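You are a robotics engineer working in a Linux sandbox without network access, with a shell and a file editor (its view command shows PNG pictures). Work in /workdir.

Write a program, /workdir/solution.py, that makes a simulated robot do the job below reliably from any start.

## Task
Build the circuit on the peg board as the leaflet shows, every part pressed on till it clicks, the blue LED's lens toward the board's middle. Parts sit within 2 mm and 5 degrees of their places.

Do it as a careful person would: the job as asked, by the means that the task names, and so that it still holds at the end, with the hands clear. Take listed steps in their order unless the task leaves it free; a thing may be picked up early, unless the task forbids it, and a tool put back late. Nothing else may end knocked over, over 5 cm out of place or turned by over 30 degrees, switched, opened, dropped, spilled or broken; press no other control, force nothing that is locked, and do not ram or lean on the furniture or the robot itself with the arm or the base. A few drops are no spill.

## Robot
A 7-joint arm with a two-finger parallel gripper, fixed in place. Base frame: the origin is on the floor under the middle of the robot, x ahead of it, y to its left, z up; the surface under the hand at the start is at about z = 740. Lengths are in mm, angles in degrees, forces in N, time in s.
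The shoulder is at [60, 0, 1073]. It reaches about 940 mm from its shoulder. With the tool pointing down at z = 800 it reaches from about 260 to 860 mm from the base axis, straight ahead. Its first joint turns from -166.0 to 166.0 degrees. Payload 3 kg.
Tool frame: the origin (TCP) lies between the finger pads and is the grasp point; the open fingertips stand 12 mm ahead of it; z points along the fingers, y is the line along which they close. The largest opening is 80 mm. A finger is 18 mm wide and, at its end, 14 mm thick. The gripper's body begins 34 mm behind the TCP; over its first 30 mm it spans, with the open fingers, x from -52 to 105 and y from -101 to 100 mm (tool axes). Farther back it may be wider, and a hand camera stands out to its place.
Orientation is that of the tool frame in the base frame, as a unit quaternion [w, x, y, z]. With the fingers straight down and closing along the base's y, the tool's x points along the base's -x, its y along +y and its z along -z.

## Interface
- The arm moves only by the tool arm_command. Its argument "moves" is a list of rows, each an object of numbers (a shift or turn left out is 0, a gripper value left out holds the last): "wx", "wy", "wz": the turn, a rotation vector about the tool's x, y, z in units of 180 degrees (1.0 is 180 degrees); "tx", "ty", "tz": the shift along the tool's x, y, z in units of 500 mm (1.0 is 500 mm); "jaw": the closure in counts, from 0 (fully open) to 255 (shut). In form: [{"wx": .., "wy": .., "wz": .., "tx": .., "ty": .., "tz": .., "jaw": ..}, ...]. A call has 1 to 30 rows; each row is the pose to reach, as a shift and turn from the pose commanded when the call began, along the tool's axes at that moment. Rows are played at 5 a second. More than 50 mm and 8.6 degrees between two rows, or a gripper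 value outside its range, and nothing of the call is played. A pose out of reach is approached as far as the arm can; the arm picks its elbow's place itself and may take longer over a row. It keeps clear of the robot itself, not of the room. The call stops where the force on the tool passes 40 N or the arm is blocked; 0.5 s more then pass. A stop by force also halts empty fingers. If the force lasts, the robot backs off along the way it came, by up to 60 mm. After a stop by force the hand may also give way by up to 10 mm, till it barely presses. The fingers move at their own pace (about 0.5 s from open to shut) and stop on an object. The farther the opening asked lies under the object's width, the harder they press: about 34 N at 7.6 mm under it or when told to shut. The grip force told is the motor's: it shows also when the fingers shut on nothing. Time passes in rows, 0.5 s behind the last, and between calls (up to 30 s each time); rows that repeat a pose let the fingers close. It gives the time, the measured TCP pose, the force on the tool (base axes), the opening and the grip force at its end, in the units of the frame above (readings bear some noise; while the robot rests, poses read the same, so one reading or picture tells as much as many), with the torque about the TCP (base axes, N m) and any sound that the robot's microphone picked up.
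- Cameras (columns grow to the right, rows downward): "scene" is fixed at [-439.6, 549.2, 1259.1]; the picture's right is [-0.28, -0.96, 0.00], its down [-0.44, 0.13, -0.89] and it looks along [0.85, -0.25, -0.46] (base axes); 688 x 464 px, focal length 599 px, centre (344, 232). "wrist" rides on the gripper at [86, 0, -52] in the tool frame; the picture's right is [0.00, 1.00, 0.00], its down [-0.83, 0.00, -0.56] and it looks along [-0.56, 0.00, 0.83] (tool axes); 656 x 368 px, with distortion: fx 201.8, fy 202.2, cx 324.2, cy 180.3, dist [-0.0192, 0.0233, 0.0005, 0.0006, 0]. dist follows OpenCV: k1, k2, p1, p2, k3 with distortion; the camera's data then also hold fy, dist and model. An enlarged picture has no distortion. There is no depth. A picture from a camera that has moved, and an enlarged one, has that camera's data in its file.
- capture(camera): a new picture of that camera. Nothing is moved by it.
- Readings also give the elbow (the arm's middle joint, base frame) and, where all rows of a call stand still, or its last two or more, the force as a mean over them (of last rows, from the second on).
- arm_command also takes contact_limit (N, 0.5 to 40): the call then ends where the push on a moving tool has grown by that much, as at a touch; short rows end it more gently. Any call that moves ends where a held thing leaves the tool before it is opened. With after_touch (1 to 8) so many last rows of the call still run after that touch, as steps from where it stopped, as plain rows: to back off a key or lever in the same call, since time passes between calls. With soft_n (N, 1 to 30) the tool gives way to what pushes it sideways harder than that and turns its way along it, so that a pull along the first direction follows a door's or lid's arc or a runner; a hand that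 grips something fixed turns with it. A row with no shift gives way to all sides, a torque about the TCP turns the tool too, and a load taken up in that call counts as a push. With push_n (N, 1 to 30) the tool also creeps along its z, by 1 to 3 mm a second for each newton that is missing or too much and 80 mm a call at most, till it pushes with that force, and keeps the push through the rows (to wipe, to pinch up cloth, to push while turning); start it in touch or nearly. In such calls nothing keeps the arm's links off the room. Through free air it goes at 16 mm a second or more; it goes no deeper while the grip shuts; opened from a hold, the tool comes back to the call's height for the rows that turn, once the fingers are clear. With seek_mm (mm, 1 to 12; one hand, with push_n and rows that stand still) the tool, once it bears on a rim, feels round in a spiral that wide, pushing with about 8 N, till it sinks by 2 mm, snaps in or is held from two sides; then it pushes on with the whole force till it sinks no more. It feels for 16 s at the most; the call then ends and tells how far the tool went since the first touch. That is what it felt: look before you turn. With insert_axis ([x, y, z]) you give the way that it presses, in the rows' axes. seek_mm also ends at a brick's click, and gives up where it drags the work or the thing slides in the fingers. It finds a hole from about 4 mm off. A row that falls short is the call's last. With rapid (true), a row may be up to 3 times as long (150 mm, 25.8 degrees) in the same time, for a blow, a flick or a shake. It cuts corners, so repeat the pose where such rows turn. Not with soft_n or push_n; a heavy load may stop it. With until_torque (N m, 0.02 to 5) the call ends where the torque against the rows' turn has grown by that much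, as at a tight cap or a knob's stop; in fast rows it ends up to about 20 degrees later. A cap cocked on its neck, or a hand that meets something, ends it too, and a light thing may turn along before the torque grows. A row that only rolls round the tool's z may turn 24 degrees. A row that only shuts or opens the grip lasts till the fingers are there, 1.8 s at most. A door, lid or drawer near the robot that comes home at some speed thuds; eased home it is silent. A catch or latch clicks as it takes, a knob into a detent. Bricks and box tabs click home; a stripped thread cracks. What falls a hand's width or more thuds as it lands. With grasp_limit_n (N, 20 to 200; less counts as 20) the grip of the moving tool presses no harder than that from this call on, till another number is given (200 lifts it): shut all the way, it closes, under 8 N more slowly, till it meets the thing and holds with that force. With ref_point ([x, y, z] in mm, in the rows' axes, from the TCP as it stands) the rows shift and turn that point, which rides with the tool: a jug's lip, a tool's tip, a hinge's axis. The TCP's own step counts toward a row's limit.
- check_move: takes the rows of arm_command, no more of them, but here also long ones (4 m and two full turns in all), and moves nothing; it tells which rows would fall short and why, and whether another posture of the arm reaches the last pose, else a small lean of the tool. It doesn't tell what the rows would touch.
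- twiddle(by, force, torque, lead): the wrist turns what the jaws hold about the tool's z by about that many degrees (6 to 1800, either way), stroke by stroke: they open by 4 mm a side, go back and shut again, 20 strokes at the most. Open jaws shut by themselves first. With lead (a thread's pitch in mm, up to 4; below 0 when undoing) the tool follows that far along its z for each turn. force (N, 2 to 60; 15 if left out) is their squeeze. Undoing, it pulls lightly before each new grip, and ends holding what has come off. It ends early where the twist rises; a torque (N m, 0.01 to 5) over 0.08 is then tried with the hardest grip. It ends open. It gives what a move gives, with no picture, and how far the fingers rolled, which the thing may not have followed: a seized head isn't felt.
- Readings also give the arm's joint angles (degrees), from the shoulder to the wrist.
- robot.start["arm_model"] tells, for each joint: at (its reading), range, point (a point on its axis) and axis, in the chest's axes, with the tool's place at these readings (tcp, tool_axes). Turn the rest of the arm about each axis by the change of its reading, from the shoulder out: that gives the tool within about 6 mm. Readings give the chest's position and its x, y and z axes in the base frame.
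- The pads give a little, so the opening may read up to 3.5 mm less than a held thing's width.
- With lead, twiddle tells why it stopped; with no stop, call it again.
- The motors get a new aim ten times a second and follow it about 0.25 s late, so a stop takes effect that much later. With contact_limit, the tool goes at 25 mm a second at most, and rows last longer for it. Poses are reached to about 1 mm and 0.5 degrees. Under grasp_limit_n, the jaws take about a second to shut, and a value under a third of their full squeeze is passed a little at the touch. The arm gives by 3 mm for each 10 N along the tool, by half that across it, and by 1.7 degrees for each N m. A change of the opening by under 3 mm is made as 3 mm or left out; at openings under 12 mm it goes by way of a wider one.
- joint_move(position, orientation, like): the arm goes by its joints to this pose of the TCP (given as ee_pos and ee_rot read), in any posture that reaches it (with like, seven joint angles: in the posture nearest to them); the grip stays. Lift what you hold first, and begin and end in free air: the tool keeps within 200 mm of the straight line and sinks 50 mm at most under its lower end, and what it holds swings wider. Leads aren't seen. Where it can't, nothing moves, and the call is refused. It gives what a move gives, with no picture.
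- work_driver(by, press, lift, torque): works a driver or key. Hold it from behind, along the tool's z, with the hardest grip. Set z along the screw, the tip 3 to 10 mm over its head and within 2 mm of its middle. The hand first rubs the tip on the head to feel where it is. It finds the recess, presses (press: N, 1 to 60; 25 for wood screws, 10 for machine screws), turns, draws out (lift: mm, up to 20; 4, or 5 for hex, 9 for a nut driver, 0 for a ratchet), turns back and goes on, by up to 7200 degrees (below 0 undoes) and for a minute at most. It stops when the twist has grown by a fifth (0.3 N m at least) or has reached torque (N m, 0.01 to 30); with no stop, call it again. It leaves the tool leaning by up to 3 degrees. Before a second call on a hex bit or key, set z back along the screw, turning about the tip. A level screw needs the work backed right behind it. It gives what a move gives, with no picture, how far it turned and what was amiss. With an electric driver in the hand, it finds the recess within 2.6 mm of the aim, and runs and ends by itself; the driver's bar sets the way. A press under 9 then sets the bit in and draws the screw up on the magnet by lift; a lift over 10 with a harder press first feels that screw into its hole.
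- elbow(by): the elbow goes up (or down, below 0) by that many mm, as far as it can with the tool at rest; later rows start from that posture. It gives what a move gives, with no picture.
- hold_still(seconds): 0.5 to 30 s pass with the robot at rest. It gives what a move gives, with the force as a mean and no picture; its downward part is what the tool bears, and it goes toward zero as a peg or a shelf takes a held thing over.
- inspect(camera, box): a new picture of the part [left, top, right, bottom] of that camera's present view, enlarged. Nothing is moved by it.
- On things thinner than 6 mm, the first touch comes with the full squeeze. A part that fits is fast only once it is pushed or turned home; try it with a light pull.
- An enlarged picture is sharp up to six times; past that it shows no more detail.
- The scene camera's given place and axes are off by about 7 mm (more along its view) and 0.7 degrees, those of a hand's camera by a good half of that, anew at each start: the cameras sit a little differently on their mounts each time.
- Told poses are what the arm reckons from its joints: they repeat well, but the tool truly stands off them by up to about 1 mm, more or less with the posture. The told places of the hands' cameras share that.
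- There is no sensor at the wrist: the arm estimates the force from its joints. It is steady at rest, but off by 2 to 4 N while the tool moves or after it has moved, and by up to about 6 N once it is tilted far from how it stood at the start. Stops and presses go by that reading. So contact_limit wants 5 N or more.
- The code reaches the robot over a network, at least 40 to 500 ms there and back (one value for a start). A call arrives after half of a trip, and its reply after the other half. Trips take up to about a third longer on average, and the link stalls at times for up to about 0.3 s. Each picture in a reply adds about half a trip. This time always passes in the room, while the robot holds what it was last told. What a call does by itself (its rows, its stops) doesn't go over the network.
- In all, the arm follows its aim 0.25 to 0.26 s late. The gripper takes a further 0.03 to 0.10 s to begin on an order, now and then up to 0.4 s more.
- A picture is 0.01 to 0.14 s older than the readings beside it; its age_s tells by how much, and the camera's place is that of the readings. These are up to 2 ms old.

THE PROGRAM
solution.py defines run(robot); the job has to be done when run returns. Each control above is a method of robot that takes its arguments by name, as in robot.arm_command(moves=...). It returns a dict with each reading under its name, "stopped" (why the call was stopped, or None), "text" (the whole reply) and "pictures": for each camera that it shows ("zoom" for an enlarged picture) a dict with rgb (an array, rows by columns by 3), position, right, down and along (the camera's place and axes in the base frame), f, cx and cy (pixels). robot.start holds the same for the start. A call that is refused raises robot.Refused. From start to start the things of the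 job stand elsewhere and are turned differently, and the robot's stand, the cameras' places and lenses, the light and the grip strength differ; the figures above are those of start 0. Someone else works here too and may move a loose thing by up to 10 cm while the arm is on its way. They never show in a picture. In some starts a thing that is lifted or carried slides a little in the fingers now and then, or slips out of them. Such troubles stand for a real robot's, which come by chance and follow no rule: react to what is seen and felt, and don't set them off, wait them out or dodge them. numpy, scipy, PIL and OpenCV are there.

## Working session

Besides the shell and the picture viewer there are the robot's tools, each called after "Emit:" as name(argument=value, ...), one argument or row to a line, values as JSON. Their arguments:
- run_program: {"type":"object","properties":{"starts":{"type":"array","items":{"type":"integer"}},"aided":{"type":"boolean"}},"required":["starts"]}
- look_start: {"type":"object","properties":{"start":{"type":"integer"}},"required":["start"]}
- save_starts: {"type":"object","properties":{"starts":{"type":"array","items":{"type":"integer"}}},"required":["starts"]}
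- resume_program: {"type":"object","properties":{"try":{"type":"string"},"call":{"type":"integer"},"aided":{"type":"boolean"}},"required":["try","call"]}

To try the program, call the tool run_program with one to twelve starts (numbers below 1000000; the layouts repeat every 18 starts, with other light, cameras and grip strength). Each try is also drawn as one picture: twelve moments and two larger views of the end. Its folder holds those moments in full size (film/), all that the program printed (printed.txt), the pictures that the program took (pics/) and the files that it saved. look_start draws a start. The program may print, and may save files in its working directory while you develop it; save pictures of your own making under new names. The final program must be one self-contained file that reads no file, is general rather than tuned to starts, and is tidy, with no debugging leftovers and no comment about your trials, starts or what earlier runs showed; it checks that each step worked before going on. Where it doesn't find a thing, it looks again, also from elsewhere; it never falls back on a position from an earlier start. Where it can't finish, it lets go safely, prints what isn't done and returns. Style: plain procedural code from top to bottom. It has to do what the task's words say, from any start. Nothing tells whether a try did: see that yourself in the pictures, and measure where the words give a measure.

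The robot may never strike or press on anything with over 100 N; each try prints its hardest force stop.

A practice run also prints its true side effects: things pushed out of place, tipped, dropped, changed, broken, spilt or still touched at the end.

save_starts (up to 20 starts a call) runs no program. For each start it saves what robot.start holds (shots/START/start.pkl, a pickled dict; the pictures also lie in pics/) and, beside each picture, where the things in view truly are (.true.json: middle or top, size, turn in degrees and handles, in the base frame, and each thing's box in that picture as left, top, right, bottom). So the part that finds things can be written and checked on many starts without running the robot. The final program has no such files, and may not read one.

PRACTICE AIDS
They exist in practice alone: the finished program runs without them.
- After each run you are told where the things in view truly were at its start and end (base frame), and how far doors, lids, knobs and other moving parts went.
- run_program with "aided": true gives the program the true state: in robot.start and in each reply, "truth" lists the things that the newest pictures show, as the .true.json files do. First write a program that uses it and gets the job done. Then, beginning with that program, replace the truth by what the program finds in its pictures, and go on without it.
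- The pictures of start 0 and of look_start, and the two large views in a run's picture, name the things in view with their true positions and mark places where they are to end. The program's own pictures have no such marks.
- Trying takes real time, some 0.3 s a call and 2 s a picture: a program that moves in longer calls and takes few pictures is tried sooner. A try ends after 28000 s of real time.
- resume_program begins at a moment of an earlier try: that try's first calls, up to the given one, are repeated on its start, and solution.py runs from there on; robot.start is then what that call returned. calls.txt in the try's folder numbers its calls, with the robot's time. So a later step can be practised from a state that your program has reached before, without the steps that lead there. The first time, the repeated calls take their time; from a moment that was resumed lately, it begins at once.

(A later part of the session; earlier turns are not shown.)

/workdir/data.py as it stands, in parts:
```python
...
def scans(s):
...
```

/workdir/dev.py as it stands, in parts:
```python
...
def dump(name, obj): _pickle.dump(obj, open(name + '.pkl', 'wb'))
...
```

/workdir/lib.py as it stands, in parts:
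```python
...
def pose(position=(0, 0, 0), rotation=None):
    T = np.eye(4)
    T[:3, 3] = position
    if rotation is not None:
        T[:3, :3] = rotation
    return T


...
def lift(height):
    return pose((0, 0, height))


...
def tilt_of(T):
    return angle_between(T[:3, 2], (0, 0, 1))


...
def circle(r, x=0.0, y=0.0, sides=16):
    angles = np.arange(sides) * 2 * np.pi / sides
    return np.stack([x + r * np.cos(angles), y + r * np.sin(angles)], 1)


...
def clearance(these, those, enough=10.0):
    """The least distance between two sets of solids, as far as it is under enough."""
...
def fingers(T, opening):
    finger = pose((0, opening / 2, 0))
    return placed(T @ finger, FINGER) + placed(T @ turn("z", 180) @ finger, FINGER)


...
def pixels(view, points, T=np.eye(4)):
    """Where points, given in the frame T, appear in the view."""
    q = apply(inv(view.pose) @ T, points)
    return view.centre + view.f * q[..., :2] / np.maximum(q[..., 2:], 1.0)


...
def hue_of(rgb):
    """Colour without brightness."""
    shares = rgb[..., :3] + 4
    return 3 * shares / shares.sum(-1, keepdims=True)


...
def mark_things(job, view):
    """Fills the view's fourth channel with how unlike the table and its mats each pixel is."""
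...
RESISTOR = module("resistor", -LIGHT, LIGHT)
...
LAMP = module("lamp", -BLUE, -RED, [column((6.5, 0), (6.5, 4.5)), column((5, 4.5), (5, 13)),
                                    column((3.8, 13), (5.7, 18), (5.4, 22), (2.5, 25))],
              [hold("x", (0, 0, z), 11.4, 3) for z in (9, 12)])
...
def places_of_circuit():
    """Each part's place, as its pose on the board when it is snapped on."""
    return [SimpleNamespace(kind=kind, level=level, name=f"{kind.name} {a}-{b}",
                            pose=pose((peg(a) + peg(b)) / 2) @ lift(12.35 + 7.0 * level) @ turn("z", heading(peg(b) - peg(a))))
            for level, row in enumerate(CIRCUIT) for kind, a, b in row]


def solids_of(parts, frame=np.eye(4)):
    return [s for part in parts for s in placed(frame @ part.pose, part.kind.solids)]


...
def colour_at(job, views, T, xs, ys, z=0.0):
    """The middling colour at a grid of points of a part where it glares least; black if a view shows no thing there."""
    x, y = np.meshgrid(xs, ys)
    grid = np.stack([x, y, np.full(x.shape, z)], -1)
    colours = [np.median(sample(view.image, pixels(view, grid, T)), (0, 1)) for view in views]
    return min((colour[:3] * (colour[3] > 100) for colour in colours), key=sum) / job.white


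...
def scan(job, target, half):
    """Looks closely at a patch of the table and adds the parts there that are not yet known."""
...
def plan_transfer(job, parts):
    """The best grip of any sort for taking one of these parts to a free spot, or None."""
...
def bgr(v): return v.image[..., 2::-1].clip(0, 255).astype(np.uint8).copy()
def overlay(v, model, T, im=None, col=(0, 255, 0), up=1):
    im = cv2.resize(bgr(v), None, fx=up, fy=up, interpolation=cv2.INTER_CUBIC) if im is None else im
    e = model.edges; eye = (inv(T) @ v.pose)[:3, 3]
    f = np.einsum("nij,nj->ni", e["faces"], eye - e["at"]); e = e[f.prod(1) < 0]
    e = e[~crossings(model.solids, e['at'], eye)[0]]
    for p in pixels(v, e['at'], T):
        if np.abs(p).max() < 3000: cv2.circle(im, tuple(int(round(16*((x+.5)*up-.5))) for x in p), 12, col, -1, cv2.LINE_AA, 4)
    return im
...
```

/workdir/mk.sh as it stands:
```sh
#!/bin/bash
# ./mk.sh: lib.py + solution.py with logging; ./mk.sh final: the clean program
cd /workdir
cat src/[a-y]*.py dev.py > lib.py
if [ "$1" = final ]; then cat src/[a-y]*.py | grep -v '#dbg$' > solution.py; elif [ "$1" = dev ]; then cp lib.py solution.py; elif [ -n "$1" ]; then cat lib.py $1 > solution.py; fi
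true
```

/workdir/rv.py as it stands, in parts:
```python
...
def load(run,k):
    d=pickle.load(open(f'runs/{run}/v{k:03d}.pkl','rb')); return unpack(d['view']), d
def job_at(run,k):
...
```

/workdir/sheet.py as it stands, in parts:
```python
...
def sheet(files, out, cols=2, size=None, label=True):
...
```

```bash
cd /workdir && cat src/k_act.py src/y_job.py; cat odd.py rv.py sheet.py
```

```text
# ---------------------------------------------------------------- handling the parts

LYING = (0.1, 0.1, 30, 30, 30, 0.1)  # the stiffness of a thing that can only slide on the table


def holding(job):
    return job.load.hold.width - 4.5 < job.reading["opening"] < job.load.hold.width + 3.5


def rise(job):
    T = aim_of(job)
    return move(job, lift(max(0, job.table + OVER - T[2, 3])) @ T, stride=25)


def let_go(job):
    set_jaws(job, min(80, max(job.reading["opening"], job.load.hold.width) + 6))
    job.load = None
    rise(job)


def pick(job, grip):
    """Takes the part as planned if it still lies there, and lifts it."""
    part = grip.part
    job.loose = [other for other in job.loose if other is not part]
    if not travel(job, lift(28) @ grip.tool, grip.opening):
        return False
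    view = look(job, apply(part.pose, 1.25 * part.kind.corners))
    mark_things(job, view)
    T, share = fit([view], part.kind, part.pose, (4, 2, 1, 0.6), LYING, np.eye(4))
    if share < 0.5:
        T, share = fit([view], part.kind.print, part.pose, (3, 2, 1, 0.6), LYING, np.eye(4))
    note("hover", round(share, 2), unstep(inv(part.pose) @ T)[[0, 1, 5]], pic=(view, part.kind, T) if share < 0.7 else None)  #dbg
    if share < 0.5 or norm(T[:3, 3] - part.pose[:3, 3]) > 4:
        return False
    tool = T @ inv(part.pose) @ grip.tool
    if not (settle(job, lift(14) @ tool) and move(job, tool, stride=7, contact_limit=10) and settle(job, tool)):
        note("descent failed", job.reading["stopped"], unstep(inv(tool) @ tool_pose(job)), job.miss)  #dbg
        if norm(tool_pose(job)[:3, 3] - tool[:3, 3]) > 1.5:
            return False
    job.load, grip.held = grip, squared(inv(tool_pose(job)) @ T, grip.hold)
    set_jaws(job, 0, grasp_limit_n=60)
    note("gripped", job.reading["opening"], job.reading["gripper_force"], grip.held[:3, 3])  #dbg
    if holding(job) and move(job, lift(12) @ tool, stride=6) and rise(job) and holding(job):
        return True
    note("lift failed", job.reading["stopped"], job.reading["opening"])  #dbg
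    let_go(job)
    return False


def set_down(job):
    """Sets the held part down on a free spot, as upright as it can be, and looks how it lies. False if it got lost."""
    kind, held = job.load.kind, job.load.held
    T = plan_landing(job, kind, held, min(80, job.load.hold.width + 6))
    if T is None:
        T = job.load.tool
    note("landing", (T @ held)[:3, 3], "tilt", round(tilt_of(T @ held)), "lean", round(180 - tilt_of(T)))  #dbg
    arrived = travel(job, lift(12) @ T) and holding(job)
    if arrived:
        move(job, T, stride=3, contact_limit=8)
    note("set down", arrived, str(job.reading["stopped"])[:50], job.reading["opening"])  #dbg
    let_go(job)
    if arrived:
        scan(job, np.r_[apply(T @ held, (0, kind.middle, 0))[:2], job.table + 10], np.full(2, max(kind.size) + 25))
    return arrived


def sight_load(job):
    """The held part's pose in the tool's frame, or None if it has slid too far to be pressed on."""
    kind, held = job.load.kind, job.load.held
    view = look(job, apply(tool_pose(job) @ held, np.clip(1.3 * kind.corners, -55, 55)), past_load=False)

    def tried(x, z, pitch, stiffness):
        start = view.tool @ pose((x, 0, z)) @ pose(held[:3, 3]) @ turn("y", pitch) @ pose(-held[:3, 3]) @ held
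        return fit([view], kind.print, start, (3, 2, 1, 0.6), (0.1, 0.1, 1.5 * stiffness, 0.3, 5 * stiffness, 3), view.tool)

    T, share = tried(0, -0.5, 0, 1)
    if share < 0.8:
        slid = max((tried(*start, 0.3) for start in product((0, 3, -3, 6, -6), (-2, 2), (0, 6, -6))), key=lambda f: f[1])
        note("  slid?", round(share, 2), round(slid[1], 2))  #dbg
        T, share = slid if slid[1] > share + 0.1 else (T, share)
    now = inv(view.tool) @ T
    note("  in hand", round(share, 2), (now - held)[:3, 3], unstep(now @ inv(held))[3:], pic=(view, kind.print, T) if share < 0.8 else None)  #dbg
    _, _, _, roll, pitch, _ = unstep(now @ inv(held))
    if share < 0.55 or abs(pitch) > 4 or abs(roll) > 8:
        return None
    centre = apply(now, job.load.hold.centre)
    return pose(centre) @ turn("x", -roll) @ pose(-centre) @ now


def press(job, T, force=31.0):
    """Presses straight down with the force from T, where the part would be home, and lets up. True if it snapped."""
    if not settle(job, lift(3.5) @ T):
        return False
    T, outward = lift(-3.5) @ aim_of(job), unit((T[:3, 3] - job.shoulder)[:2])

    def sunk(depths):
        """The arm leans outward as it presses, which aiming inward makes up for."""
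        return [pose(np.r_[-0.22 * max(depth, 0) * outward, -depth]) @ T for depth in depths]

    depth, goal = -3.5, force / 3
    for _ in range(4):
        steps = [*np.arange(depth + 1, 1.5, 1.0), *np.arange(max(depth + 1.5, 2), goal, 1.5)]
        through = play(job, sunk(steps + [goal] * 3), pressing=True)
        snapped, missing = "snap" in job.heard, force - job.reading["ft_force"][2]
        note("press", round(goal, 1), job.heard, str(job.reading["stopped"])[:30], job.reading["ft_force"], (tool_pose(job) - T)[2, 3].round(1))  #dbg
        if snapped or missing < 3 or not holding_any(job):
            break
        depth, goal = (goal, min(19, goal + missing / 2)) if through else (0, goal)
    play(job, sunk([min(goal, 3), 0, 0] if through else [0, 0]), pressing=True)
    return snapped or "snap" in job.heard


def holding_any(job):
    return not job.load or holding(job)


def press_ends(job, kind, seat):
    """Presses a seated part on with a fingertip on each of its ends."""
    ways = [seat @ lift(12.5) @ turn("z", side) @ DOWN for side in (90, -90)]
    T = min(ways, key=lambda T: twisting(job, aim_of(job), T))
    snapped = travel(job, lift(12) @ T, min(70, 2 * kind.studs[-1] - 14)) and press(job, T)
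    rise(job)
    return snapped


def bring_over(job):
    """Brings the held part close over its place, following the board if that is moved. Gives the place's pose, or None."""
    for _ in range(3):
        T = job.board @ job.load.seat @ inv(job.load.held)
        if not has_room(job, T, job.load.hold.width + 5, obstacles(job), 0):
            return None
        if not (travel(job, lift(job.table + OVER - T[2, 3]) @ T) and holding(job)):
            return None
        high = sight_board(job, [look(job, [T[:3, 3]], 1)])
        if high is not None:
            T = high @ job.load.seat @ inv(job.load.held)
            if not (move(job, lift(9) @ T, stride=20) and holding(job)):
                return None
            low = sight_board(job, [look(job, [T[:3, 3]], 1)])
            if low is not None:
                return high @ step(unstep(inv(high) @ low) / 2) @ job.load.seat
        if not follow_board(job):
            return None
    return None


def press_on(job):
    """Carries the held part to its place and presses it on. False if it is still loose, in the hand or not."""
    kind, seat = job.load.kind, bring_over(job)
    for offset in (0, 1.2, -1.2, 2.4, -2.4):
        held = sight_load(job) if seat is not None and holding(job) else None
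        if held is None:
            break
        T = seat @ inv(held) @ pose((offset, 0, 0))
        if kind is BATTERY:  # it cannot be held over its studs
            press(job, T, 7)
            let_go(job)
            if press_ends(job, kind, seat):
                return True
            job.loose.append(SimpleNamespace(kind=kind, pose=lift(1) @ seat))
            return False
        if press(job, T):
            note("  truth", (inv(tool_pose(job)) @ seat - held)[:3, 3])  #dbg
            let_go(job)
            return True
        move(job, lift(6) @ T)
    rise(job)
    return False


# ---------------------------------------------------------------- the job


def new_job(robot):
    start = robot.start
    model = {key: np.array(value) for key, value in start["arm_model"].items()}
    chest = np.array(start["chest position"])
    return SimpleNamespace(robot=robot, reading=start, aim=told_pose(start), shift=np.zeros(3), heard="",
                           correction=np.eye(4), arm_model=model, chest=chest, shoulder=chest + (60, 0, 0),
                           reached={}, loose=[], clutter=[], load=None, todo=places_of_circuit(), done=[],
                           doubt=0, dice=np.random.default_rng(0))


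def prepare(job):
    """Finds the board, calibrates the hand camera on it, and takes stock of the table."""
    for _ in range(3):
        found = find_board(job)
        if not found:
            return False
        job.board, view = found
        if calibrate(job, view):
            break
    else:
        return False
    job.plan = pose((*job.board[:2, 3], job.table)) @ turn("z", azimuth(job, job.board[:3, 3]) - 90)
    views = look_over_table(job)
    job.leaflet = find_leaflet(job, views)
    job.grounds = find_grounds(job, views)
    job.tall = [job.leaflet] + find_walls(job)
    take_stock(job, views)
    return True


def take_stock(job, views):
    if sight_board(job, views[:1]) is None:
        follow_board(job)
    survey(job, views)
    note("stock", len(job.loose), "of", len(job.todo), "clutter", len(job.clutter), "lacking", {p.kind.name: lacking(job, p.kind) for p in job.todo if lacking(job, p.kind)})  #dbg


def advance(job, places):
    """One step toward filling these places. False if it went wrong."""
    for place in places:
        grip = plan_direct(job, place)
        if grip:
            note("== direct", place.name, grip.part.pose[:3, 3].round(), grip.hold.centre[0], grip.opening)  #dbg
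            if pick(job, grip) and press_on(job):
                job.done.append(place)
                job.todo = [other for other in job.todo if other is not place]
                return True
            note("not placed", job.load and job.reading["opening"], str(job.reading["stopped"])[:60], tool_pose(job)[:3, 3].round())  #dbg
            if job.load and holding(job):
                set_down(job)
            job.load = None
            return False
    for place in places:
        grip = plan_transfer(job, [part for part in job.loose if part.kind is place.kind])
        if grip:
            note("== transfer", place.name, grip.part.pose[:3, 3].round(), "tilt", round(tilt_of(grip.part.pose)), grip.hold.axis, grip.hold.centre, grip.opening, "cost", round(grip.cost, 1), "lean", round(180 - tilt_of(grip.tool)))  #dbg
            return pick(job, grip) and set_down(job)
    note("== no plan", [place.name for place in places])  #dbg
    return False


def run(robot):
    job = new_job(robot)
    if prepare(job):
        for _ in range(70):
            if not job.todo or job.doubt > 4:
                break
            if advance(job, [place for place in job.todo if place.level == job.todo[0].level]):
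                job.doubt = 0
            else:
                job.doubt += 1
                rise(job)
                if any(lacking(job, place.kind) for place in job.todo) or job.doubt > 1:
                    take_stock(job, look_over_table(job))
    move(job, lift(150) @ aim_of(job), 80)
    print("Not done: " + ", ".join(place.name for place in job.todo) if job.todo else "The circuit is built.")
import sys,re
for run in sys.argv[1:]:
    print('#####',run); txt=open(f'runs/{run}/log.txt').read()
    blocks=re.split(r'\n(?=\d+ == )',txt); last=None
    for b in blocks:
        L=[l for l in b.split('\n') if l]
        normal='== direct' in L[0] and not re.search('fail|not placed|travel|follow|slid\?|stock',b) and b.count('in hand')==1
        if normal: continue
        if 'no plan' in L[0]:
            t=' '.join(l.split(' ',1)[1] for l in L)
            if t==last: print('  same'); continue
            last=t
        keep=[l for l in L if not re.search(r' board 0\.[6-9]| board 1\.0| gripped |truth|set down True| hover (0\.[7-9]|1\.0)',l)]
        print(' | '.join(re.sub(r'\s+',' ',l if i==0 else l.split(' ',1)[1]).replace('[ ','[').replace(' ]',']') for i,l in enumerate(keep))[:700])
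from lib import *
import pickle, glob, sys
KINDS={k.name:k for k in (TWO,THREE,SIX,RESISTOR,SWITCH,FUSE,LED,CAPACITOR,LAMP,MOTOR,BATTERY)}
def load(run,k):
    d=pickle.load(open(f'runs/{run}/v{k:03d}.pkl','rb')); return unpack(d['view']), d
def job_at(run,k):
    v,d=load(run,k); s=int(run.split('start')[1])%18
    start=pickle.load(open(f'shots/{s}/start.pkl','rb'))
    job=new_job(SimpleNamespace(start=start)); st=dict(d['state'])
    st['loose']=[SimpleNamespace(kind=KINDS[n],pose=T) for n,T in st['loose']]
    st['done']=[p for p in places_of_circuit() if p.name in st['done']]
    job.todo=[p for p in job.todo if p.name not in [q.name for q in st['done']]]
    vars(job).update(st); job.aim=v.tool; job.shift=np.zeros(3)
    return job,v
def listing(run,a=1,b=999):
    for f in sorted(glob.glob(f'runs/{run}/v*.pkl'))[a-1:b]:
        d=pickle.load(open(f,'rb')); print(f[-7:-4],'n',d['n'],'t',round(d['time']),'f',round(d['view']['f']),d['view']['tool'][:3,3].round(),len(d['state']['loose']),len(d['state']['done']))
if __name__=='__main__': listing(sys.argv[1],int(sys.argv[2]),int(sys.argv[3]))
import sys, cv2, numpy as np, os
def sheet(files, out, cols=2, size=None, label=True):
    ims=[cv2.imread(f) if isinstance(f,str) else f for f in files]
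    if size: ims=[cv2.resize(i,(size,int(i.shape[0]*size/i.shape[1])),interpolation=cv2.INTER_AREA) for i in ims]
    h=max(i.shape[0] for i in ims); w=max(i.shape[1] for i in ims)
    rows=(len(ims)+cols-1)//cols
    o=np.zeros((rows*h,cols*w,3),np.uint8)
    for k,i in enumerate(ims):
        if i.ndim==2: i=cv2.cvtColor(i,cv2.COLOR_GRAY2BGR)
        o[k//cols*h:k//cols*h+i.shape[0],k%cols*w:k%cols*w+i.shape[1]]=i
        if label and isinstance(files[k],str): cv2.putText(o,os.path.basename(files[k])[:-4],(k%cols*w+4,k//cols*h+14),0,0.45,(0,255,255),1)
    cv2.imwrite(out,o)
if __name__=='__main__':
    sheet(sys.argv[4:],sys.argv[1],int(sys.argv[2]),int(sys.argv[3]) or None)
```

```bash
cd /workdir && ls runs; ls runs/015_start1 | head -30; grep -n "lamp" -A6 runs/015_start1/log.txt | cut -c1-260 | head -70; cat data.py | head -60
```

```text
002_start1
003_start0
004_start0
005_start0
006_start0
007_start0
008_start0
009_start0
009_start1
009_start2
009_start3
009_start4
009_start5
010_start10
010_start11
010_start12
010_start13
010_start14
010_start15
010_start16
010_start17
010_start6
010_start7
010_start8
010_start9
011_start12
011_start13
011_start15
011_start17
011_start6
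011_start9
012_start0
012_start5
013_start0
013_start2
013_start4
013_start5
014_start4
015_start1
015_start15
015_start2
015_start4
015_start6
015_start9
calls.txt
film
film.png
log.txt
o001.jpg
o002.jpg
o003.jpg
pics
printed.txt
solution.py
v001.pkl
v002.pkl
v003.pkl
v004.pkl
v005.pkl
v006.pkl
v007.pkl
v008.pkl
v009.pkl
v010.pkl
v011.pkl
v012.pkl
v013.pkl
v014.pkl
v015.pkl
v016.pkl
v017.pkl
v018.pkl
v019.pkl
v020.pkl
155:742 == transfer lamp T7-V7 [ 597. -171.  757.] tilt 107 [1. 0. 0.] [ 0.  0. 12.] 20.4 cost 15.8 lean 44
156-746 hover 0.58 [ 0.54 -0.33  0.04] [3]
157-749 descent failed stopped in row 3: the force on the tool changed by as much as was asked; the commanded pose now lies on the row's line, as far along as the tool got [ 6.45  0.4  -7.69 -0.1   0.03  0.13] [ 6.45  0.4  -7.69 -0.1   0.03  0.13]
158-760 board 0.65 [-0.77 -0.05  0.16  0.02  0.01 -0.02]
159-765 stock 4 of 4 clutter 0 lacking {}
160:765 == transfer lamp T7-V7 [ 597. -170.  758.] tilt 105 [1. 0. 0.] [0. 0. 9.] 20.4 cost 14.5 lean 44
161-769 hover 0.78 [-0.07  0.01 -0.01]
162-772 descent failed stopped in row 2: the force on the tool changed by as much as was asked; the commanded pose now lies on the row's line, as far along as the tool got [ 7.31 -0.05 -8.51  0.16 -0.09 -0.19] [ 7.31 -0.05 -8.51  0.16 -0.09 -0.19]
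163-782 board 0.64 [-0.04 -0.05  0.23  0.02  0.01 -0.01]
164-788 stock 4 of 4 clutter 0 lacking {}
165:789 == transfer lamp T7-V7 [ 597. -170.  758.] tilt 105 [1. 0. 0.] [ 0.  0. 12.] 20.4 cost 15.3 lean 44
166-792 hover 0.78 [-0.07  0.09  0.01]
167-796 descent failed stopped in row 3: the force on the tool changed by as much as was asked; the commanded pose now lies on the row's line, as far along as the tool got [ 6.28  0.6  -7.33  0.16  0.09  0.02] [ 6.28  0.6  -7.33  0.16  0.09  0.02]
168-806 board 0.64 [ 0.03 -0.14  0.23  0.02  0.    0.  ]
169-811 stock 4 of 4 clutter 0 lacking {}
170:812 == transfer lamp T7-V7 [ 597. -170.  758.] tilt 105 [1. 0. 0.] [0. 0. 9.] 20.4 cost 16.2 lean 44
171-816 hover 0.73 [-0.25  0.   -0.01]
172-820 descent failed stopped in row 2: the force on the tool changed by as much as was asked; the commanded pose now lies on the row's line, as far along as the tool got [ 6.68 -0.12 -7.81  0.11 -0.22  0.14] [ 6.68 -0.12 -7.81  0.11 -0.22  0.14]
173-831 board 0.65 [ 0.03 -0.02  0.16  0.03  0.02  0.01]
174-835 stock 4 of 4 clutter 0 lacking {}
175:836 == transfer lamp T7-V7 [ 597. -170.  758.] tilt 105 [1. 0. 0.] [0. 0. 9.] 20.4 cost 15.5 lean 44
176-839 hover 0.74 [-0.26  0.02 -0.02]
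177-842 descent failed stopped in row 3: the force on the tool changed by as much as was asked; the commanded pose now lies on the row's line, as far along as the tool got [ 7.46 -0.29 -8.41 -0.02  0.13 -0.39] [ 7.46 -0.29 -8.41 -0.02  0.13 -0.39]
178-850 board 0.65 [ 0.24  0.32  0.19  0.02  0.   -0.01]
179-855 stock 4 of 4 clutter 0 lacking {}
from lib import *
import pickle, glob, time, sys, json
from sheet import sheet
def wide(s):
    d=pickle.load(open(glob.glob(f'runs/0[01][09]_start{s}/wide.pkl')[0],'rb'))
    job=new_job(SimpleNamespace(start=pickle.load(open(f'shots/{s}/start.pkl','rb'))))
    job.board=d['board']; job.correction=d['correction']; job.table=job.board[2,3]-SHEET
    W=[unpack(v) for v in d['wide']]
    if s in (1,9,15):
        r=spot_board(W[0],pose(job.board[:3,3]),(300,300),.4)
        job.board=max([fit(W,BOARD,r@turn('z',f),(14,10,6,3,2,1)) for f in (0,180)],key=lambda f:f[1])[0]
    return job,W,d
def setup(s):
    job,W,d=wide(s)
    job.plan=pose((*job.board[:2,3],job.table))@turn('z',azimuth(job,job.board[:3,3])-90)
    job.leaflet=find_leaflet(job,W); job.grounds=find_grounds(job,W)
    return job,W,d
def scans(s):
    d=pickle.load(open(sorted(glob.glob(f'runs/01[1-9]_start{s}/scan.pkl'))[-1],'rb'))
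    job=new_job(SimpleNamespace(start=pickle.load(open(f'shots/{s}/start.pkl','rb'))))
    vars(job).update(d['state'])
    W=[unpack(v) for v in d['wide']]
    job.leaflet=find_leaflet(job,W); job.grounds=find_grounds(job,W)
    S=[(t,h,[unpack(v) for v in vs]) for t,h,vs in d['scans']]
    for v in W+[v for _,_,vs in S for v in vs]: mark_things(job,v)
    return job,W,S
def closeups():
    d=pickle.load(open('runs/005_start0/log.pkl','rb')); out={}
    for x in d[19:]:
        v=view_of(x['pic']); v.pose=v.told@step([1.842,2.18,1.394,-0.557,0.28,-0.109]); out.setdefault(x['tag'],[]).append(v)
    return out
```

```bash
cd /workdir && ls runs/015_start1/film runs/015_start1/pics | head -30; grep -n "contact_limit" runs/015_start1/calls.txt | tail -8 | cut -c1-400; tail -12 runs/015_start1/calls.txt | cut -c1-300
```

```text
runs/015_start1/film:
00_0s.png
01_40s.png
02_80s.png
03_105s.png
04_149s.png
05_210s.png
06_289s.png
07_397s.png
08_547s.png
09_641s.png
10_754s.png
11_881s.png

runs/015_start1/pics:
000_scene.json
000_scene.png
000_wrist.json
000_wrist.png
002_zoom.json
002_zoom.png
005_zoom.json
005_zoom.png
007_zoom.json
007_zoom.png
010_zoom.json
010_zoom.png
012_zoom.json
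012_zoom.png
015_zoom.json
633 864.2 s arm_command
634 867.9 s arm_command
635 868.0 s inspect
636 870.4 s arm_command
637 870.6 s inspect
638 874.1 s arm_command
639 874.2 s inspect
640 877.1 s arm_command
641 877.3 s inspect
642 879.1 s arm_command
643 879.2 s inspect
644 881.3 s arm_command
```

View /workdir/runs/015_start1/o003.jpg

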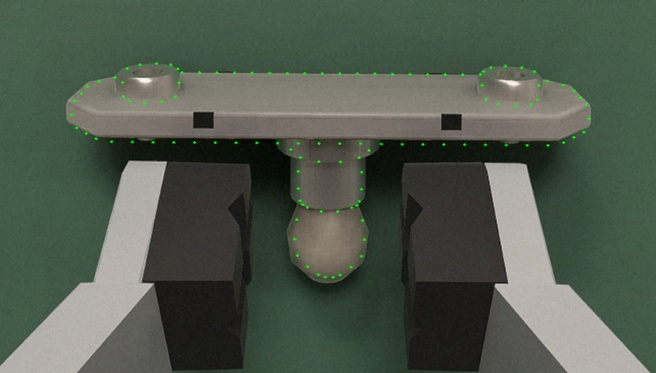

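```bash
cd /workdir && ./mk.sh && cat > t19.py <<'E'
from rv import *
run='015_start1'
fs=sorted(glob.glob(f'runs/{run}/v*.pkl'))
for k in range(len(fs)-8,len(fs)+1):
    job,v=job_at(run,k)
    L=[p for p in job.loose if p.kind is LAMP]
    if L:
        g=plan_transfer(job,L); own=solids_of(L)
        print(k,[round(clearance(fingers(lift(h)@g.tool,g.opening),own),1) for h in (0,3,6,9,12,15,20,28)],[round(clearance(fingers(g.tool@lift(-h),g.opening),own),1) for h in (0,3,6,9,12,15,20,28)])
        break
E
python t19.py; cat t15.py; cut -c1-200 runs/015_start6/log.txt | head -40
```

```text
from rv import *
from sheet import sheet
def wides(run):
    W=[]
    for j in range(1,14):
        w,d=load(run,j)
        if 'plan' in d['state'] and 'leaflet' not in d['state']: W.append(w); k=j
    return W,k
def draw(w,s,im,col):
    c=s.points[apply(inv(w.pose),s.points)[:,2]>10]
    for p in pixels(w,c):
        if np.abs(p).max()<2000: cv2.circle(im,tuple(int(x) for x in p),1,col,-1)
if __name__=='__main__':
    ims=[]
    for run in sys.argv[1:]:
        W,k=wides(run); job,_=job_at(run,k+1)
        for w in W:
            im=bgr(w); draw(w,job.leaflet,im,(0,0,255))
            for g in job.grounds: draw(w,g.solid,im,(0,255,255))
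            ims.append(im)
    sheet(ims,'view/a.jpg',3,480)
36 board 0.94 [ 0.26  0.15  0.47  0.07 -0.    0.03]
84 stock 10 of 20 clutter 1 lacking {'switch': 1, 'fuse': 1, 'resistor': 3, 'LED': 1, 'lamp': 1, 'motor': 1, 'capacitor': 2}
84 == direct battery T2-R2 [258. 711. 752.] 0.0 67.8
89 hover 0.63 [-0.28 -0.34 -0.04] [1]
100 gripped 59.0 33.1 [28.25  0.   13.38]
108 board 0.99 [-0.44 -0.54  0.09  0.03  0.01 -0.05]
111 board 0.91 [ 0.21  0.08 -0.28  0.01  0.01 -0.01]
112   in hand 1.0 [-0.79  0.1  -1.1 ] [0.24 0.01 0.1 ]
121 press 2.3  None [-0.3 -1.   5.6] 0.4
134 press 10.3 snap None [-2.7 -3.7 20.9] -0.6
137 == direct two-stud link P2-Q2 [183. 443. 748.] 0.0 22.0
139 hover 0.99 [-0.24  0.03 -0.08]
145 gripped 12.0 33.1 [-0.32  0.    7.28]
153 board 0.9 [-0.11  0.1   0.08 -0.02  0.05  0.02]
155 board 0.91 [ 0.1   0.11  0.02 -0.01  0.05  0.01]
157   in hand 0.96 [ 1.47  0.07 -1.01] [-0.33 -0.23  0.09]
165 press 10.3 snap None [ 3.3  1.8 19.8] 0.6
168   truth [-0.97 -0.23  0.48]
170 == direct two-stud link U2-V2 [157. 483. 754.] 0.0 22.0
172 hover 0.89 [-0.2  -0.12  0.  ]
179 gripped 12.0 33.0 [-0.06  0.    6.71]
185 board 0.93 [ 0.19 -0.33 -0.06 -0.03  0.05  0.01]
188 board 0.89 [ 0.11 -0.35 -0.07 -0.01  0.01  0.05]
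189   in hand 0.96 [ 1.63  0.13 -0.62] [ 0.15 -0.1   0.06]
195 press 10.3 snap None [ 1.5 -2.2 25.9] 0.7
197   truth [-0.83 -0.55  0.69]
200 == direct six-stud link P4-P9 [204. 664. 754.] 0.0 22.0
203 hover 0.98 [-0.15 -0.01 -0.01]
210 gripped 12.0 33.1 [-0.11  0.    5.92]
218 board 0.88 [-0.75  0.42 -0.06  0.    0.03  0.1 ]
221 board 0.85 [ 0.26  0.06 -0.06  0.04  0.02  0.01]
223   in hand 0.99 [-0.02  0.11  0.1 ] [ 0.38 -0.09  0.07]
232 press 10.3  None [-3.1 -2.5 20. ] 0.9
234 press 15.8 snap None [-3.  -3.6 30.9] 0.1
236   truth [-0.25  0.04 -0.2 ]
238 == direct six-stud link V4-V9 [173. 634. 754.] 0.0 22.0
241 hover 0.97 [-0.03  0.25  0.07]
247 gripped 12.0 32.6 [-0.22 -0.    6.36]
253 board 0.89 [ 0.55 -0.17  0.21 -0.02  0.04  0.01]
256 board 0.85 [-0.09 -0.22  0.3  -0.01  0.02  0.  ]
```

```bash
cd /workdir && python t15.py 015_start6 && python rv.py 015_start1 150 200 | tail -22
```

```text
(no output)
```

View /workdir/view/a.jpg

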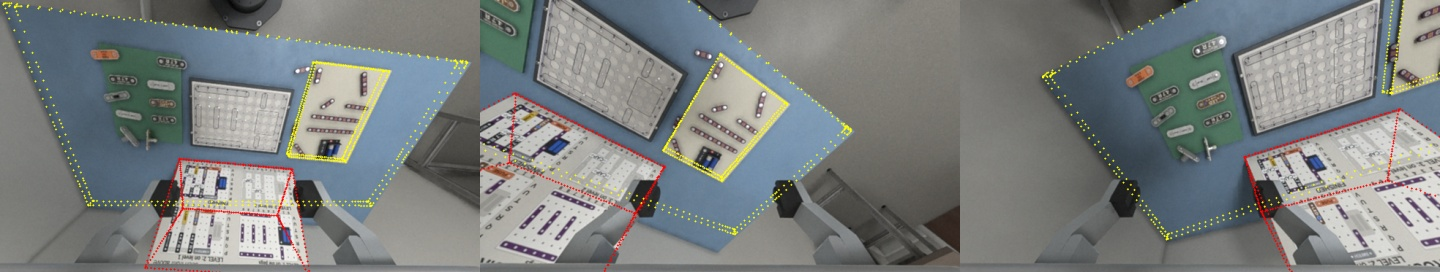

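```bash
cd /workdir && sed -i 's/^fs=.*/fs=sorted(glob.glob(f"runs\/{run}\/v*.pkl"))/' t19.py && sed -i 's/range(len(fs)-8,len(fs)+1)/range(len(fs)-12,len(fs)+1)/' t19.py && python rv.py 015_start1 100 400 | tail -12; python rv.py 015_start2 1 26;  python rv.py 015_start4 10 26; python rv.py 015_start9 10 26
```

```text
130 n 3 t 832 f 830 [ 605. -183.  791.] 3 16
131 n 3 t 842 f 205 [ 493.   66. 1139.] 3 16
132 n 3 t 845 f 205 [ 426.  321. 1072.] 3 16
133 n 3 t 848 f 205 [ 506. -195. 1069.] 3 16
134 n 3 t 851 f 455 [ 630. -240.  831.] 3 16
135 n 3 t 853 f 466 [ 665. -132.  832.] 3 16
136 n 3 t 858 f 824 [ 604. -181.  790.] 3 16
137 n 3 t 868 f 205 [ 496.   68. 1140.] 3 16
138 n 3 t 870 f 205 [ 429.  323. 1070.] 3 16
139 n 3 t 874 f 205 [ 507. -193. 1071.] 3 16
140 n 3 t 877 f 458 [ 631. -241.  831.] 3 16
141 n 3 t 879 f 463 [ 666. -131.  832.] 3 16
001 n 0 t 4 f 335 [ 345.  403. 1061.] 0 0
002 n 0 t 7 f 331 [374. 440. 986.] 0 0
003 n 0 t 10 f 321 [383. 433. 889.] 0 0
004 n 0 t 13 f 223 [352. 407. 873.] 0 0
005 n 0 t 17 f 298 [341. 469. 882.] 0 0
006 n 0 t 20 f 279 [322. 414. 877.] 0 0
007 n 0 t 26 f 267 [418. 501. 860.] 0 0
008 n 0 t 29 f 205 [ 326.  371. 1140.] 0 0
009 n 0 t 31 f 205 [ 120.  529. 1070.] 0 0
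010 n 0 t 34 f 205 [ 542.  226. 1070.] 0 0
011 n 0 t 39 f 398 [622. 304. 867.] 0 0
012 n 0 t 41 f 402 [676. 171. 868.] 0 0
013 n 0 t 46 f 382 [799. 214. 860.] 4 0
014 n 0 t 48 f 383 [750. 342. 860.] 4 0
015 n 0 t 51 f 434 [687. 375. 832.] 6 0
016 n 0 t 53 f 434 [621. 469. 832.] 6 0
017 n 0 t 56 f 464 [496. 285. 855.] 7 0
018 n 0 t 58 f 469 [554. 165. 855.] 7 0
019 n 0 t 61 f 432 [597. 146. 832.] 9 0
020 n 0 t 63 f 432 [616.  33. 832.] 9 0
021 n 0 t 68 f 382 [310. 604. 869.] 10 0
022 n 0 t 70 f 383 [170. 644. 870.] 10 0
023 n 0 t 74 f 384 [250. 692. 868.] 12 0
024 n 0 t 76 f 383 [108. 717. 868.] 12 0
025 n 0 t 81 f 458 [184. 790. 867.] 15 0
026 n 0 t 82 f 458 [310. 759. 867.] 15 0
010 n 0 t 38 f 205 [ 571.  241. 1070.] 0 0
011 n 0 t 42 f 401 [574. 263. 870.] 0 0
012 n 0 t 44 f 404 [624. 127. 868.] 0 0
013 n 0 t 50 f 404 [731. 133. 855.] 3 0
014 n 0 t 53 f 407 [692. 261. 855.] 3 0
015 n 0 t 56 f 418 [750. 340. 857.] 5 0
016 n 0 t 58 f 418 [798. 214. 856.] 5 0
017 n 0 t 62 f 466 [721. 363. 831.] 7 0
018 n 0 t 64 f 461 [658. 458. 832.] 7 0
019 n 0 t 68 f 450 [462. 261. 833.] 8 0
020 n 0 t 70 f 452 [513. 157. 832.] 8 0
021 n 0 t 73 f 464 [623. 120. 832.] 9 0
022 n 0 t 75 f 464 [636.   6. 832.] 9 0
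023 n 0 t 80 f 407 [261. 562. 861.] 10 0
024 n 0 t 82 f 407 [126. 594. 861.] 10 0
025 n 0 t 88 f 447 [ 80. 690. 860.] 15 0
026 n 0 t 90 f 447 [216. 672. 861.] 15 0
010 n 0 t 45 f 205 [ 527.  239. 1070.] 0 0
011 n 0 t 50 f 409 [531. 293. 866.] 0 0
012 n 0 t 53 f 411 [590. 163. 865.] 0 0
013 n 0 t 59 f 415 [693. 189. 842.] 4 0
014 n 0 t 62 f 411 [647. 305. 842.] 4 0
015 n 0 t 66 f 469 [724. 348. 834.] 6 0
016 n 0 t 69 f 516 [640. 434. 851.] 6 0
017 n 0 t 73 f 518 [751. 336. 847.] 8 0
018 n 0 t 76 f 524 [794. 230. 847.] 8 0
019 n 0 t 80 f 475 [478. 201. 831.] 9 0
020 n 0 t 83 f 467 [416. 297. 832.] 9 0
021 n 0 t 88 f 416 [224. 588. 858.] 10 0
022 n 0 t 91 f 411 [ 90. 609. 858.] 10 0
023 n 0 t 95 f 409 [ 23. 704. 871.] 13 0
024 n 0 t 98 f 416 [170. 697. 870.] 13 0
025 n 0 t 103 f 416 [244. 740. 838.] 17 0
026 n 0 t 106 f 418 [358. 702. 838.] 17 0
```

```bash
cd /workdir && cat > rs.py <<'E'
"""replay of scans: python rs.py RUN k1 k2 ... (first view of each pair)"""
from rv import *
import lib
from sheet import sheet
def centre(v,z):
    h,w=v.clear.shape; d=v.pose[:3,:3]@np.r_[(np.array([w,h])/2-v.centre)/v.f,1]; return v.pose[:3,3]+d*(z-v.pose[2,3])/d[2]
def pair(run,k):
    job,a=job_at(run,k); b,_=load(run,k+1); V=[a,b]
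    for v in V: mark_things(job,v)
    return job,V,(centre(a,job.table+10)+centre(b,job.table+10))/2
def replay(run,k,half=(75,100)):
    job,V,t=pair(run,k); n=len(job.loose)
    lib.look_from_two_sides=lambda *a: V
    lib.scan(job,t,np.array(half,float))
    return job,V,job.loose[n:]
def show(V,parts):
    ims=[]
    for v in V:
        im=bgr(v)
        for p in parts:
            overlay(v,p.kind,p.pose,im); cv2.putText(im,p.kind.name[:6],tuple(int(x) for x in pixels(v,p.pose[:3,3])),0,.5,(0,255,255),1)
        ims.append(im)
    return ims
if __name__=='__main__':
    ims=[]
    for a in sys.argv[1:]:
        run,k=a.split(':'); job,V,new=replay(run,int(k)); print(a,[(p.kind.name,p.pose[:3,3].round().tolist(),round(tilt_of(p.pose))) for p in new]); ims+=show(V,new)
    sheet(ims,'view/a.jpg',2,656)
E
python rs.py 015_start2:13 015_start4:23 015_start9:23
```

```text
015_start2:13 [('capacitor', [731.0, 200.0, 755.0], 1), ('switch', [742.0, 316.0, 749.0], 0)]
015_start4:23 [('three-stud link', [180.0, 567.0, 755.0], 0), ('two-stud link', [249.0, 560.0, 755.0], 1), ('two-stud link', [118.0, 507.0, 755.0], 1), ('two-stud link', [148.0, 537.0, 755.0], 0)]
015_start9:23 [('six-stud link', [137.0, 667.0, 754.0], 0), ('three-stud link', [189.0, 689.0, 754.0], 0), ('three-stud link', [17.0, 620.0, 754.0], 3), ('three-stud link', [70.0, 674.0, 754.0], 1)]
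```

View /workdir/view/a.jpg

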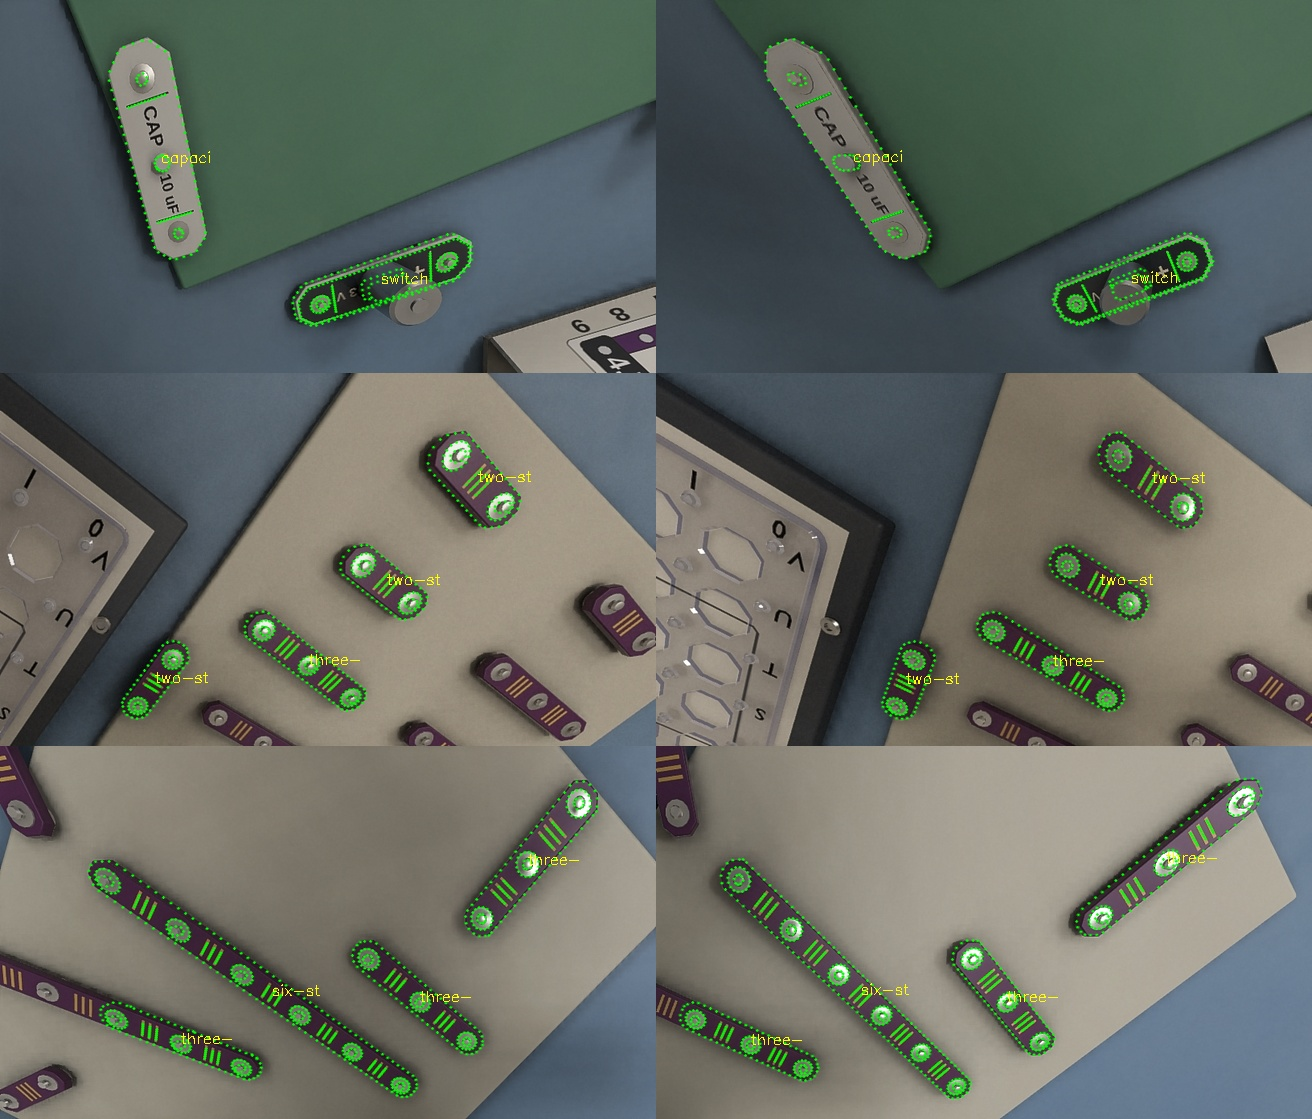

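```bash
cd /workdir && cat > t20.py <<'E'
from rs import *
import data
def feats(job,views,T):
    label = colour_at(job, views, T, np.r_[-33:34:2.0], (-8, -7, -6, 6, 7, 8))
    rim = colour_at(job, views, T, np.r_[-30:31:2.0], (-10.3, 10.3)).mean()
    red, green, blue = hue_of(label)
    middle = colour_at(job, views, T, np.r_[-5:6.0], (-2, 0, 2), 2).mean()
    top = min(colour_at(job, views, T, np.r_[-2:3.0] + x, np.r_[-2:3.0] + y, 24.5).mean() for x, y in circle(6, sides=6))
    lenses = [hue_of(colour_at(job, views, T, np.r_[-1:2.0] + x, (-1, 0, 1), 3))[2] for x in (16, -16)]
    return [red-blue,green-blue,red-green,label.mean()/rim,middle/label.mean(),top/rim,max(lenses)]
rows=[]
for run in sorted(glob.glob('runs/01[35]_start*')):
    run=run[5:]; seen=[]
    for k in range(11,31,2):
        try: job,V,t=pair(run,k); after,_=job_at(run,k+2)
        except Exception as e: break
        if V[0].tool[2,3]<815 or V[1].tool[2,3]<815: break
        for p in after.loose[len(job.loose):]:
            if p.kind.size==RESISTOR.size and tilt_of(p.pose)<50: rows.append((p.kind.name,run,feats(job,V,p.pose)))
for s in (6,9,12,13,15,17):
    job,W,S=data.scans(s); job.loose=[]; job.todo=places_of_circuit()
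    for t,h,V in S:
        n=len(job.loose); lib.look_from_two_sides=lambda *a: V
        lib.scan(job,t,np.array(h,float))
        for p in job.loose[n:]:
            if p.kind.size==RESISTOR.size and tilt_of(p.pose)<50: rows.append((p.kind.name,'s%d'%s,feats(job,V,p.pose)))
pickle.dump(rows,open('view/feats.pkl','wb'))
for name in sorted({r[0] for r in rows}):
    F=np.array([r[2] for r in rows if r[0]==name]); print(name,len(F)); print('  ',F.min(0)); print('  ',F.max(0))
    if name in('switch','motor'):
        for r in rows:
            if r[0]==name: print('     ',r[1],np.array(r[2]))
E
time python t20.py
```

```text
LED 15
   [0.46 0.22 0.24 0.39 0.95 0.   1.57]
   [0.62 0.31 0.33 0.49 1.4  0.   1.68]
capacitor 29
   [-0.04 -0.02 -0.02  0.99  0.84  0.    0.98]
   [ 0.01  0.01 -0.    1.18  0.94  0.9   1.03]
fuse 15
   [0.84 0.29 0.56 0.72 0.75 0.   0.56]
   [0.98 0.35 0.64 0.82 0.78 0.62 0.62]
lamp 3
   [1.1  0.89 0.21 0.71 0.92 0.   0.3 ]
   [1.19 0.96 0.25 0.73 0.98 0.   0.49]
resistor 45
   [-0.15 -0.07 -0.08  0.24  0.72  0.    1.01]
   [-0.02 -0.01 -0.01  0.38  1.74  0.3   1.11]
switch 17
   [-0.09 -0.04 -0.07  0.33  0.    0.    1.  ]
   [-0.03  0.01 -0.04  0.74  0.34  0.79  1.06]
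      013_start0 [-0.07 -0.01 -0.06  0.67  0.18  0.    1.02]
      013_start2 [-0.06 -0.   -0.05  0.65  0.32  0.    1.02]
      013_start2 [-0.09 -0.03 -0.05  0.33  0.    0.74  1.06]
      013_start4 [-0.08 -0.01 -0.07  0.65  0.28  0.    1.02]
      013_start5 [-0.07  0.   -0.07  0.65  0.22  0.    1.  ]
      015_start1 [-0.03  0.01 -0.04  0.74  0.26  0.    1.01]
      015_start15 [-0.06 -0.   -0.06  0.65  0.27  0.    1.02]
      015_start2 [-0.05  0.   -0.05  0.63  0.33  0.    1.03]
      015_start2 [-0.09 -0.04 -0.05  0.35  0.    0.79  1.05]
      015_start4 [-0.08 -0.01 -0.06  0.67  0.27  0.    1.02]
      015_start9 [-0.07 -0.01 -0.06  0.64  0.29  0.    1.03]
      s6 [-0.05  0.01 -0.06  0.66  0.34  0.    1.02]
      s9 [-0.08 -0.01 -0.07  0.65  0.29  0.    1.04]
      s12 [-0.07 -0.01 -0.06  0.63  0.2   0.    1.03]
      s13 [-0.05  0.01 -0.06  0.65  0.28  0.    1.01]
      s15 [-0.06 -0.01 -0.06  0.63  0.33  0.    1.02]
      s17 [-0.05  0.   -0.05  0.65  0.27  0.    1.02]
real	1m28.256s
user	1m28.202s
sys	0m0.620s
```

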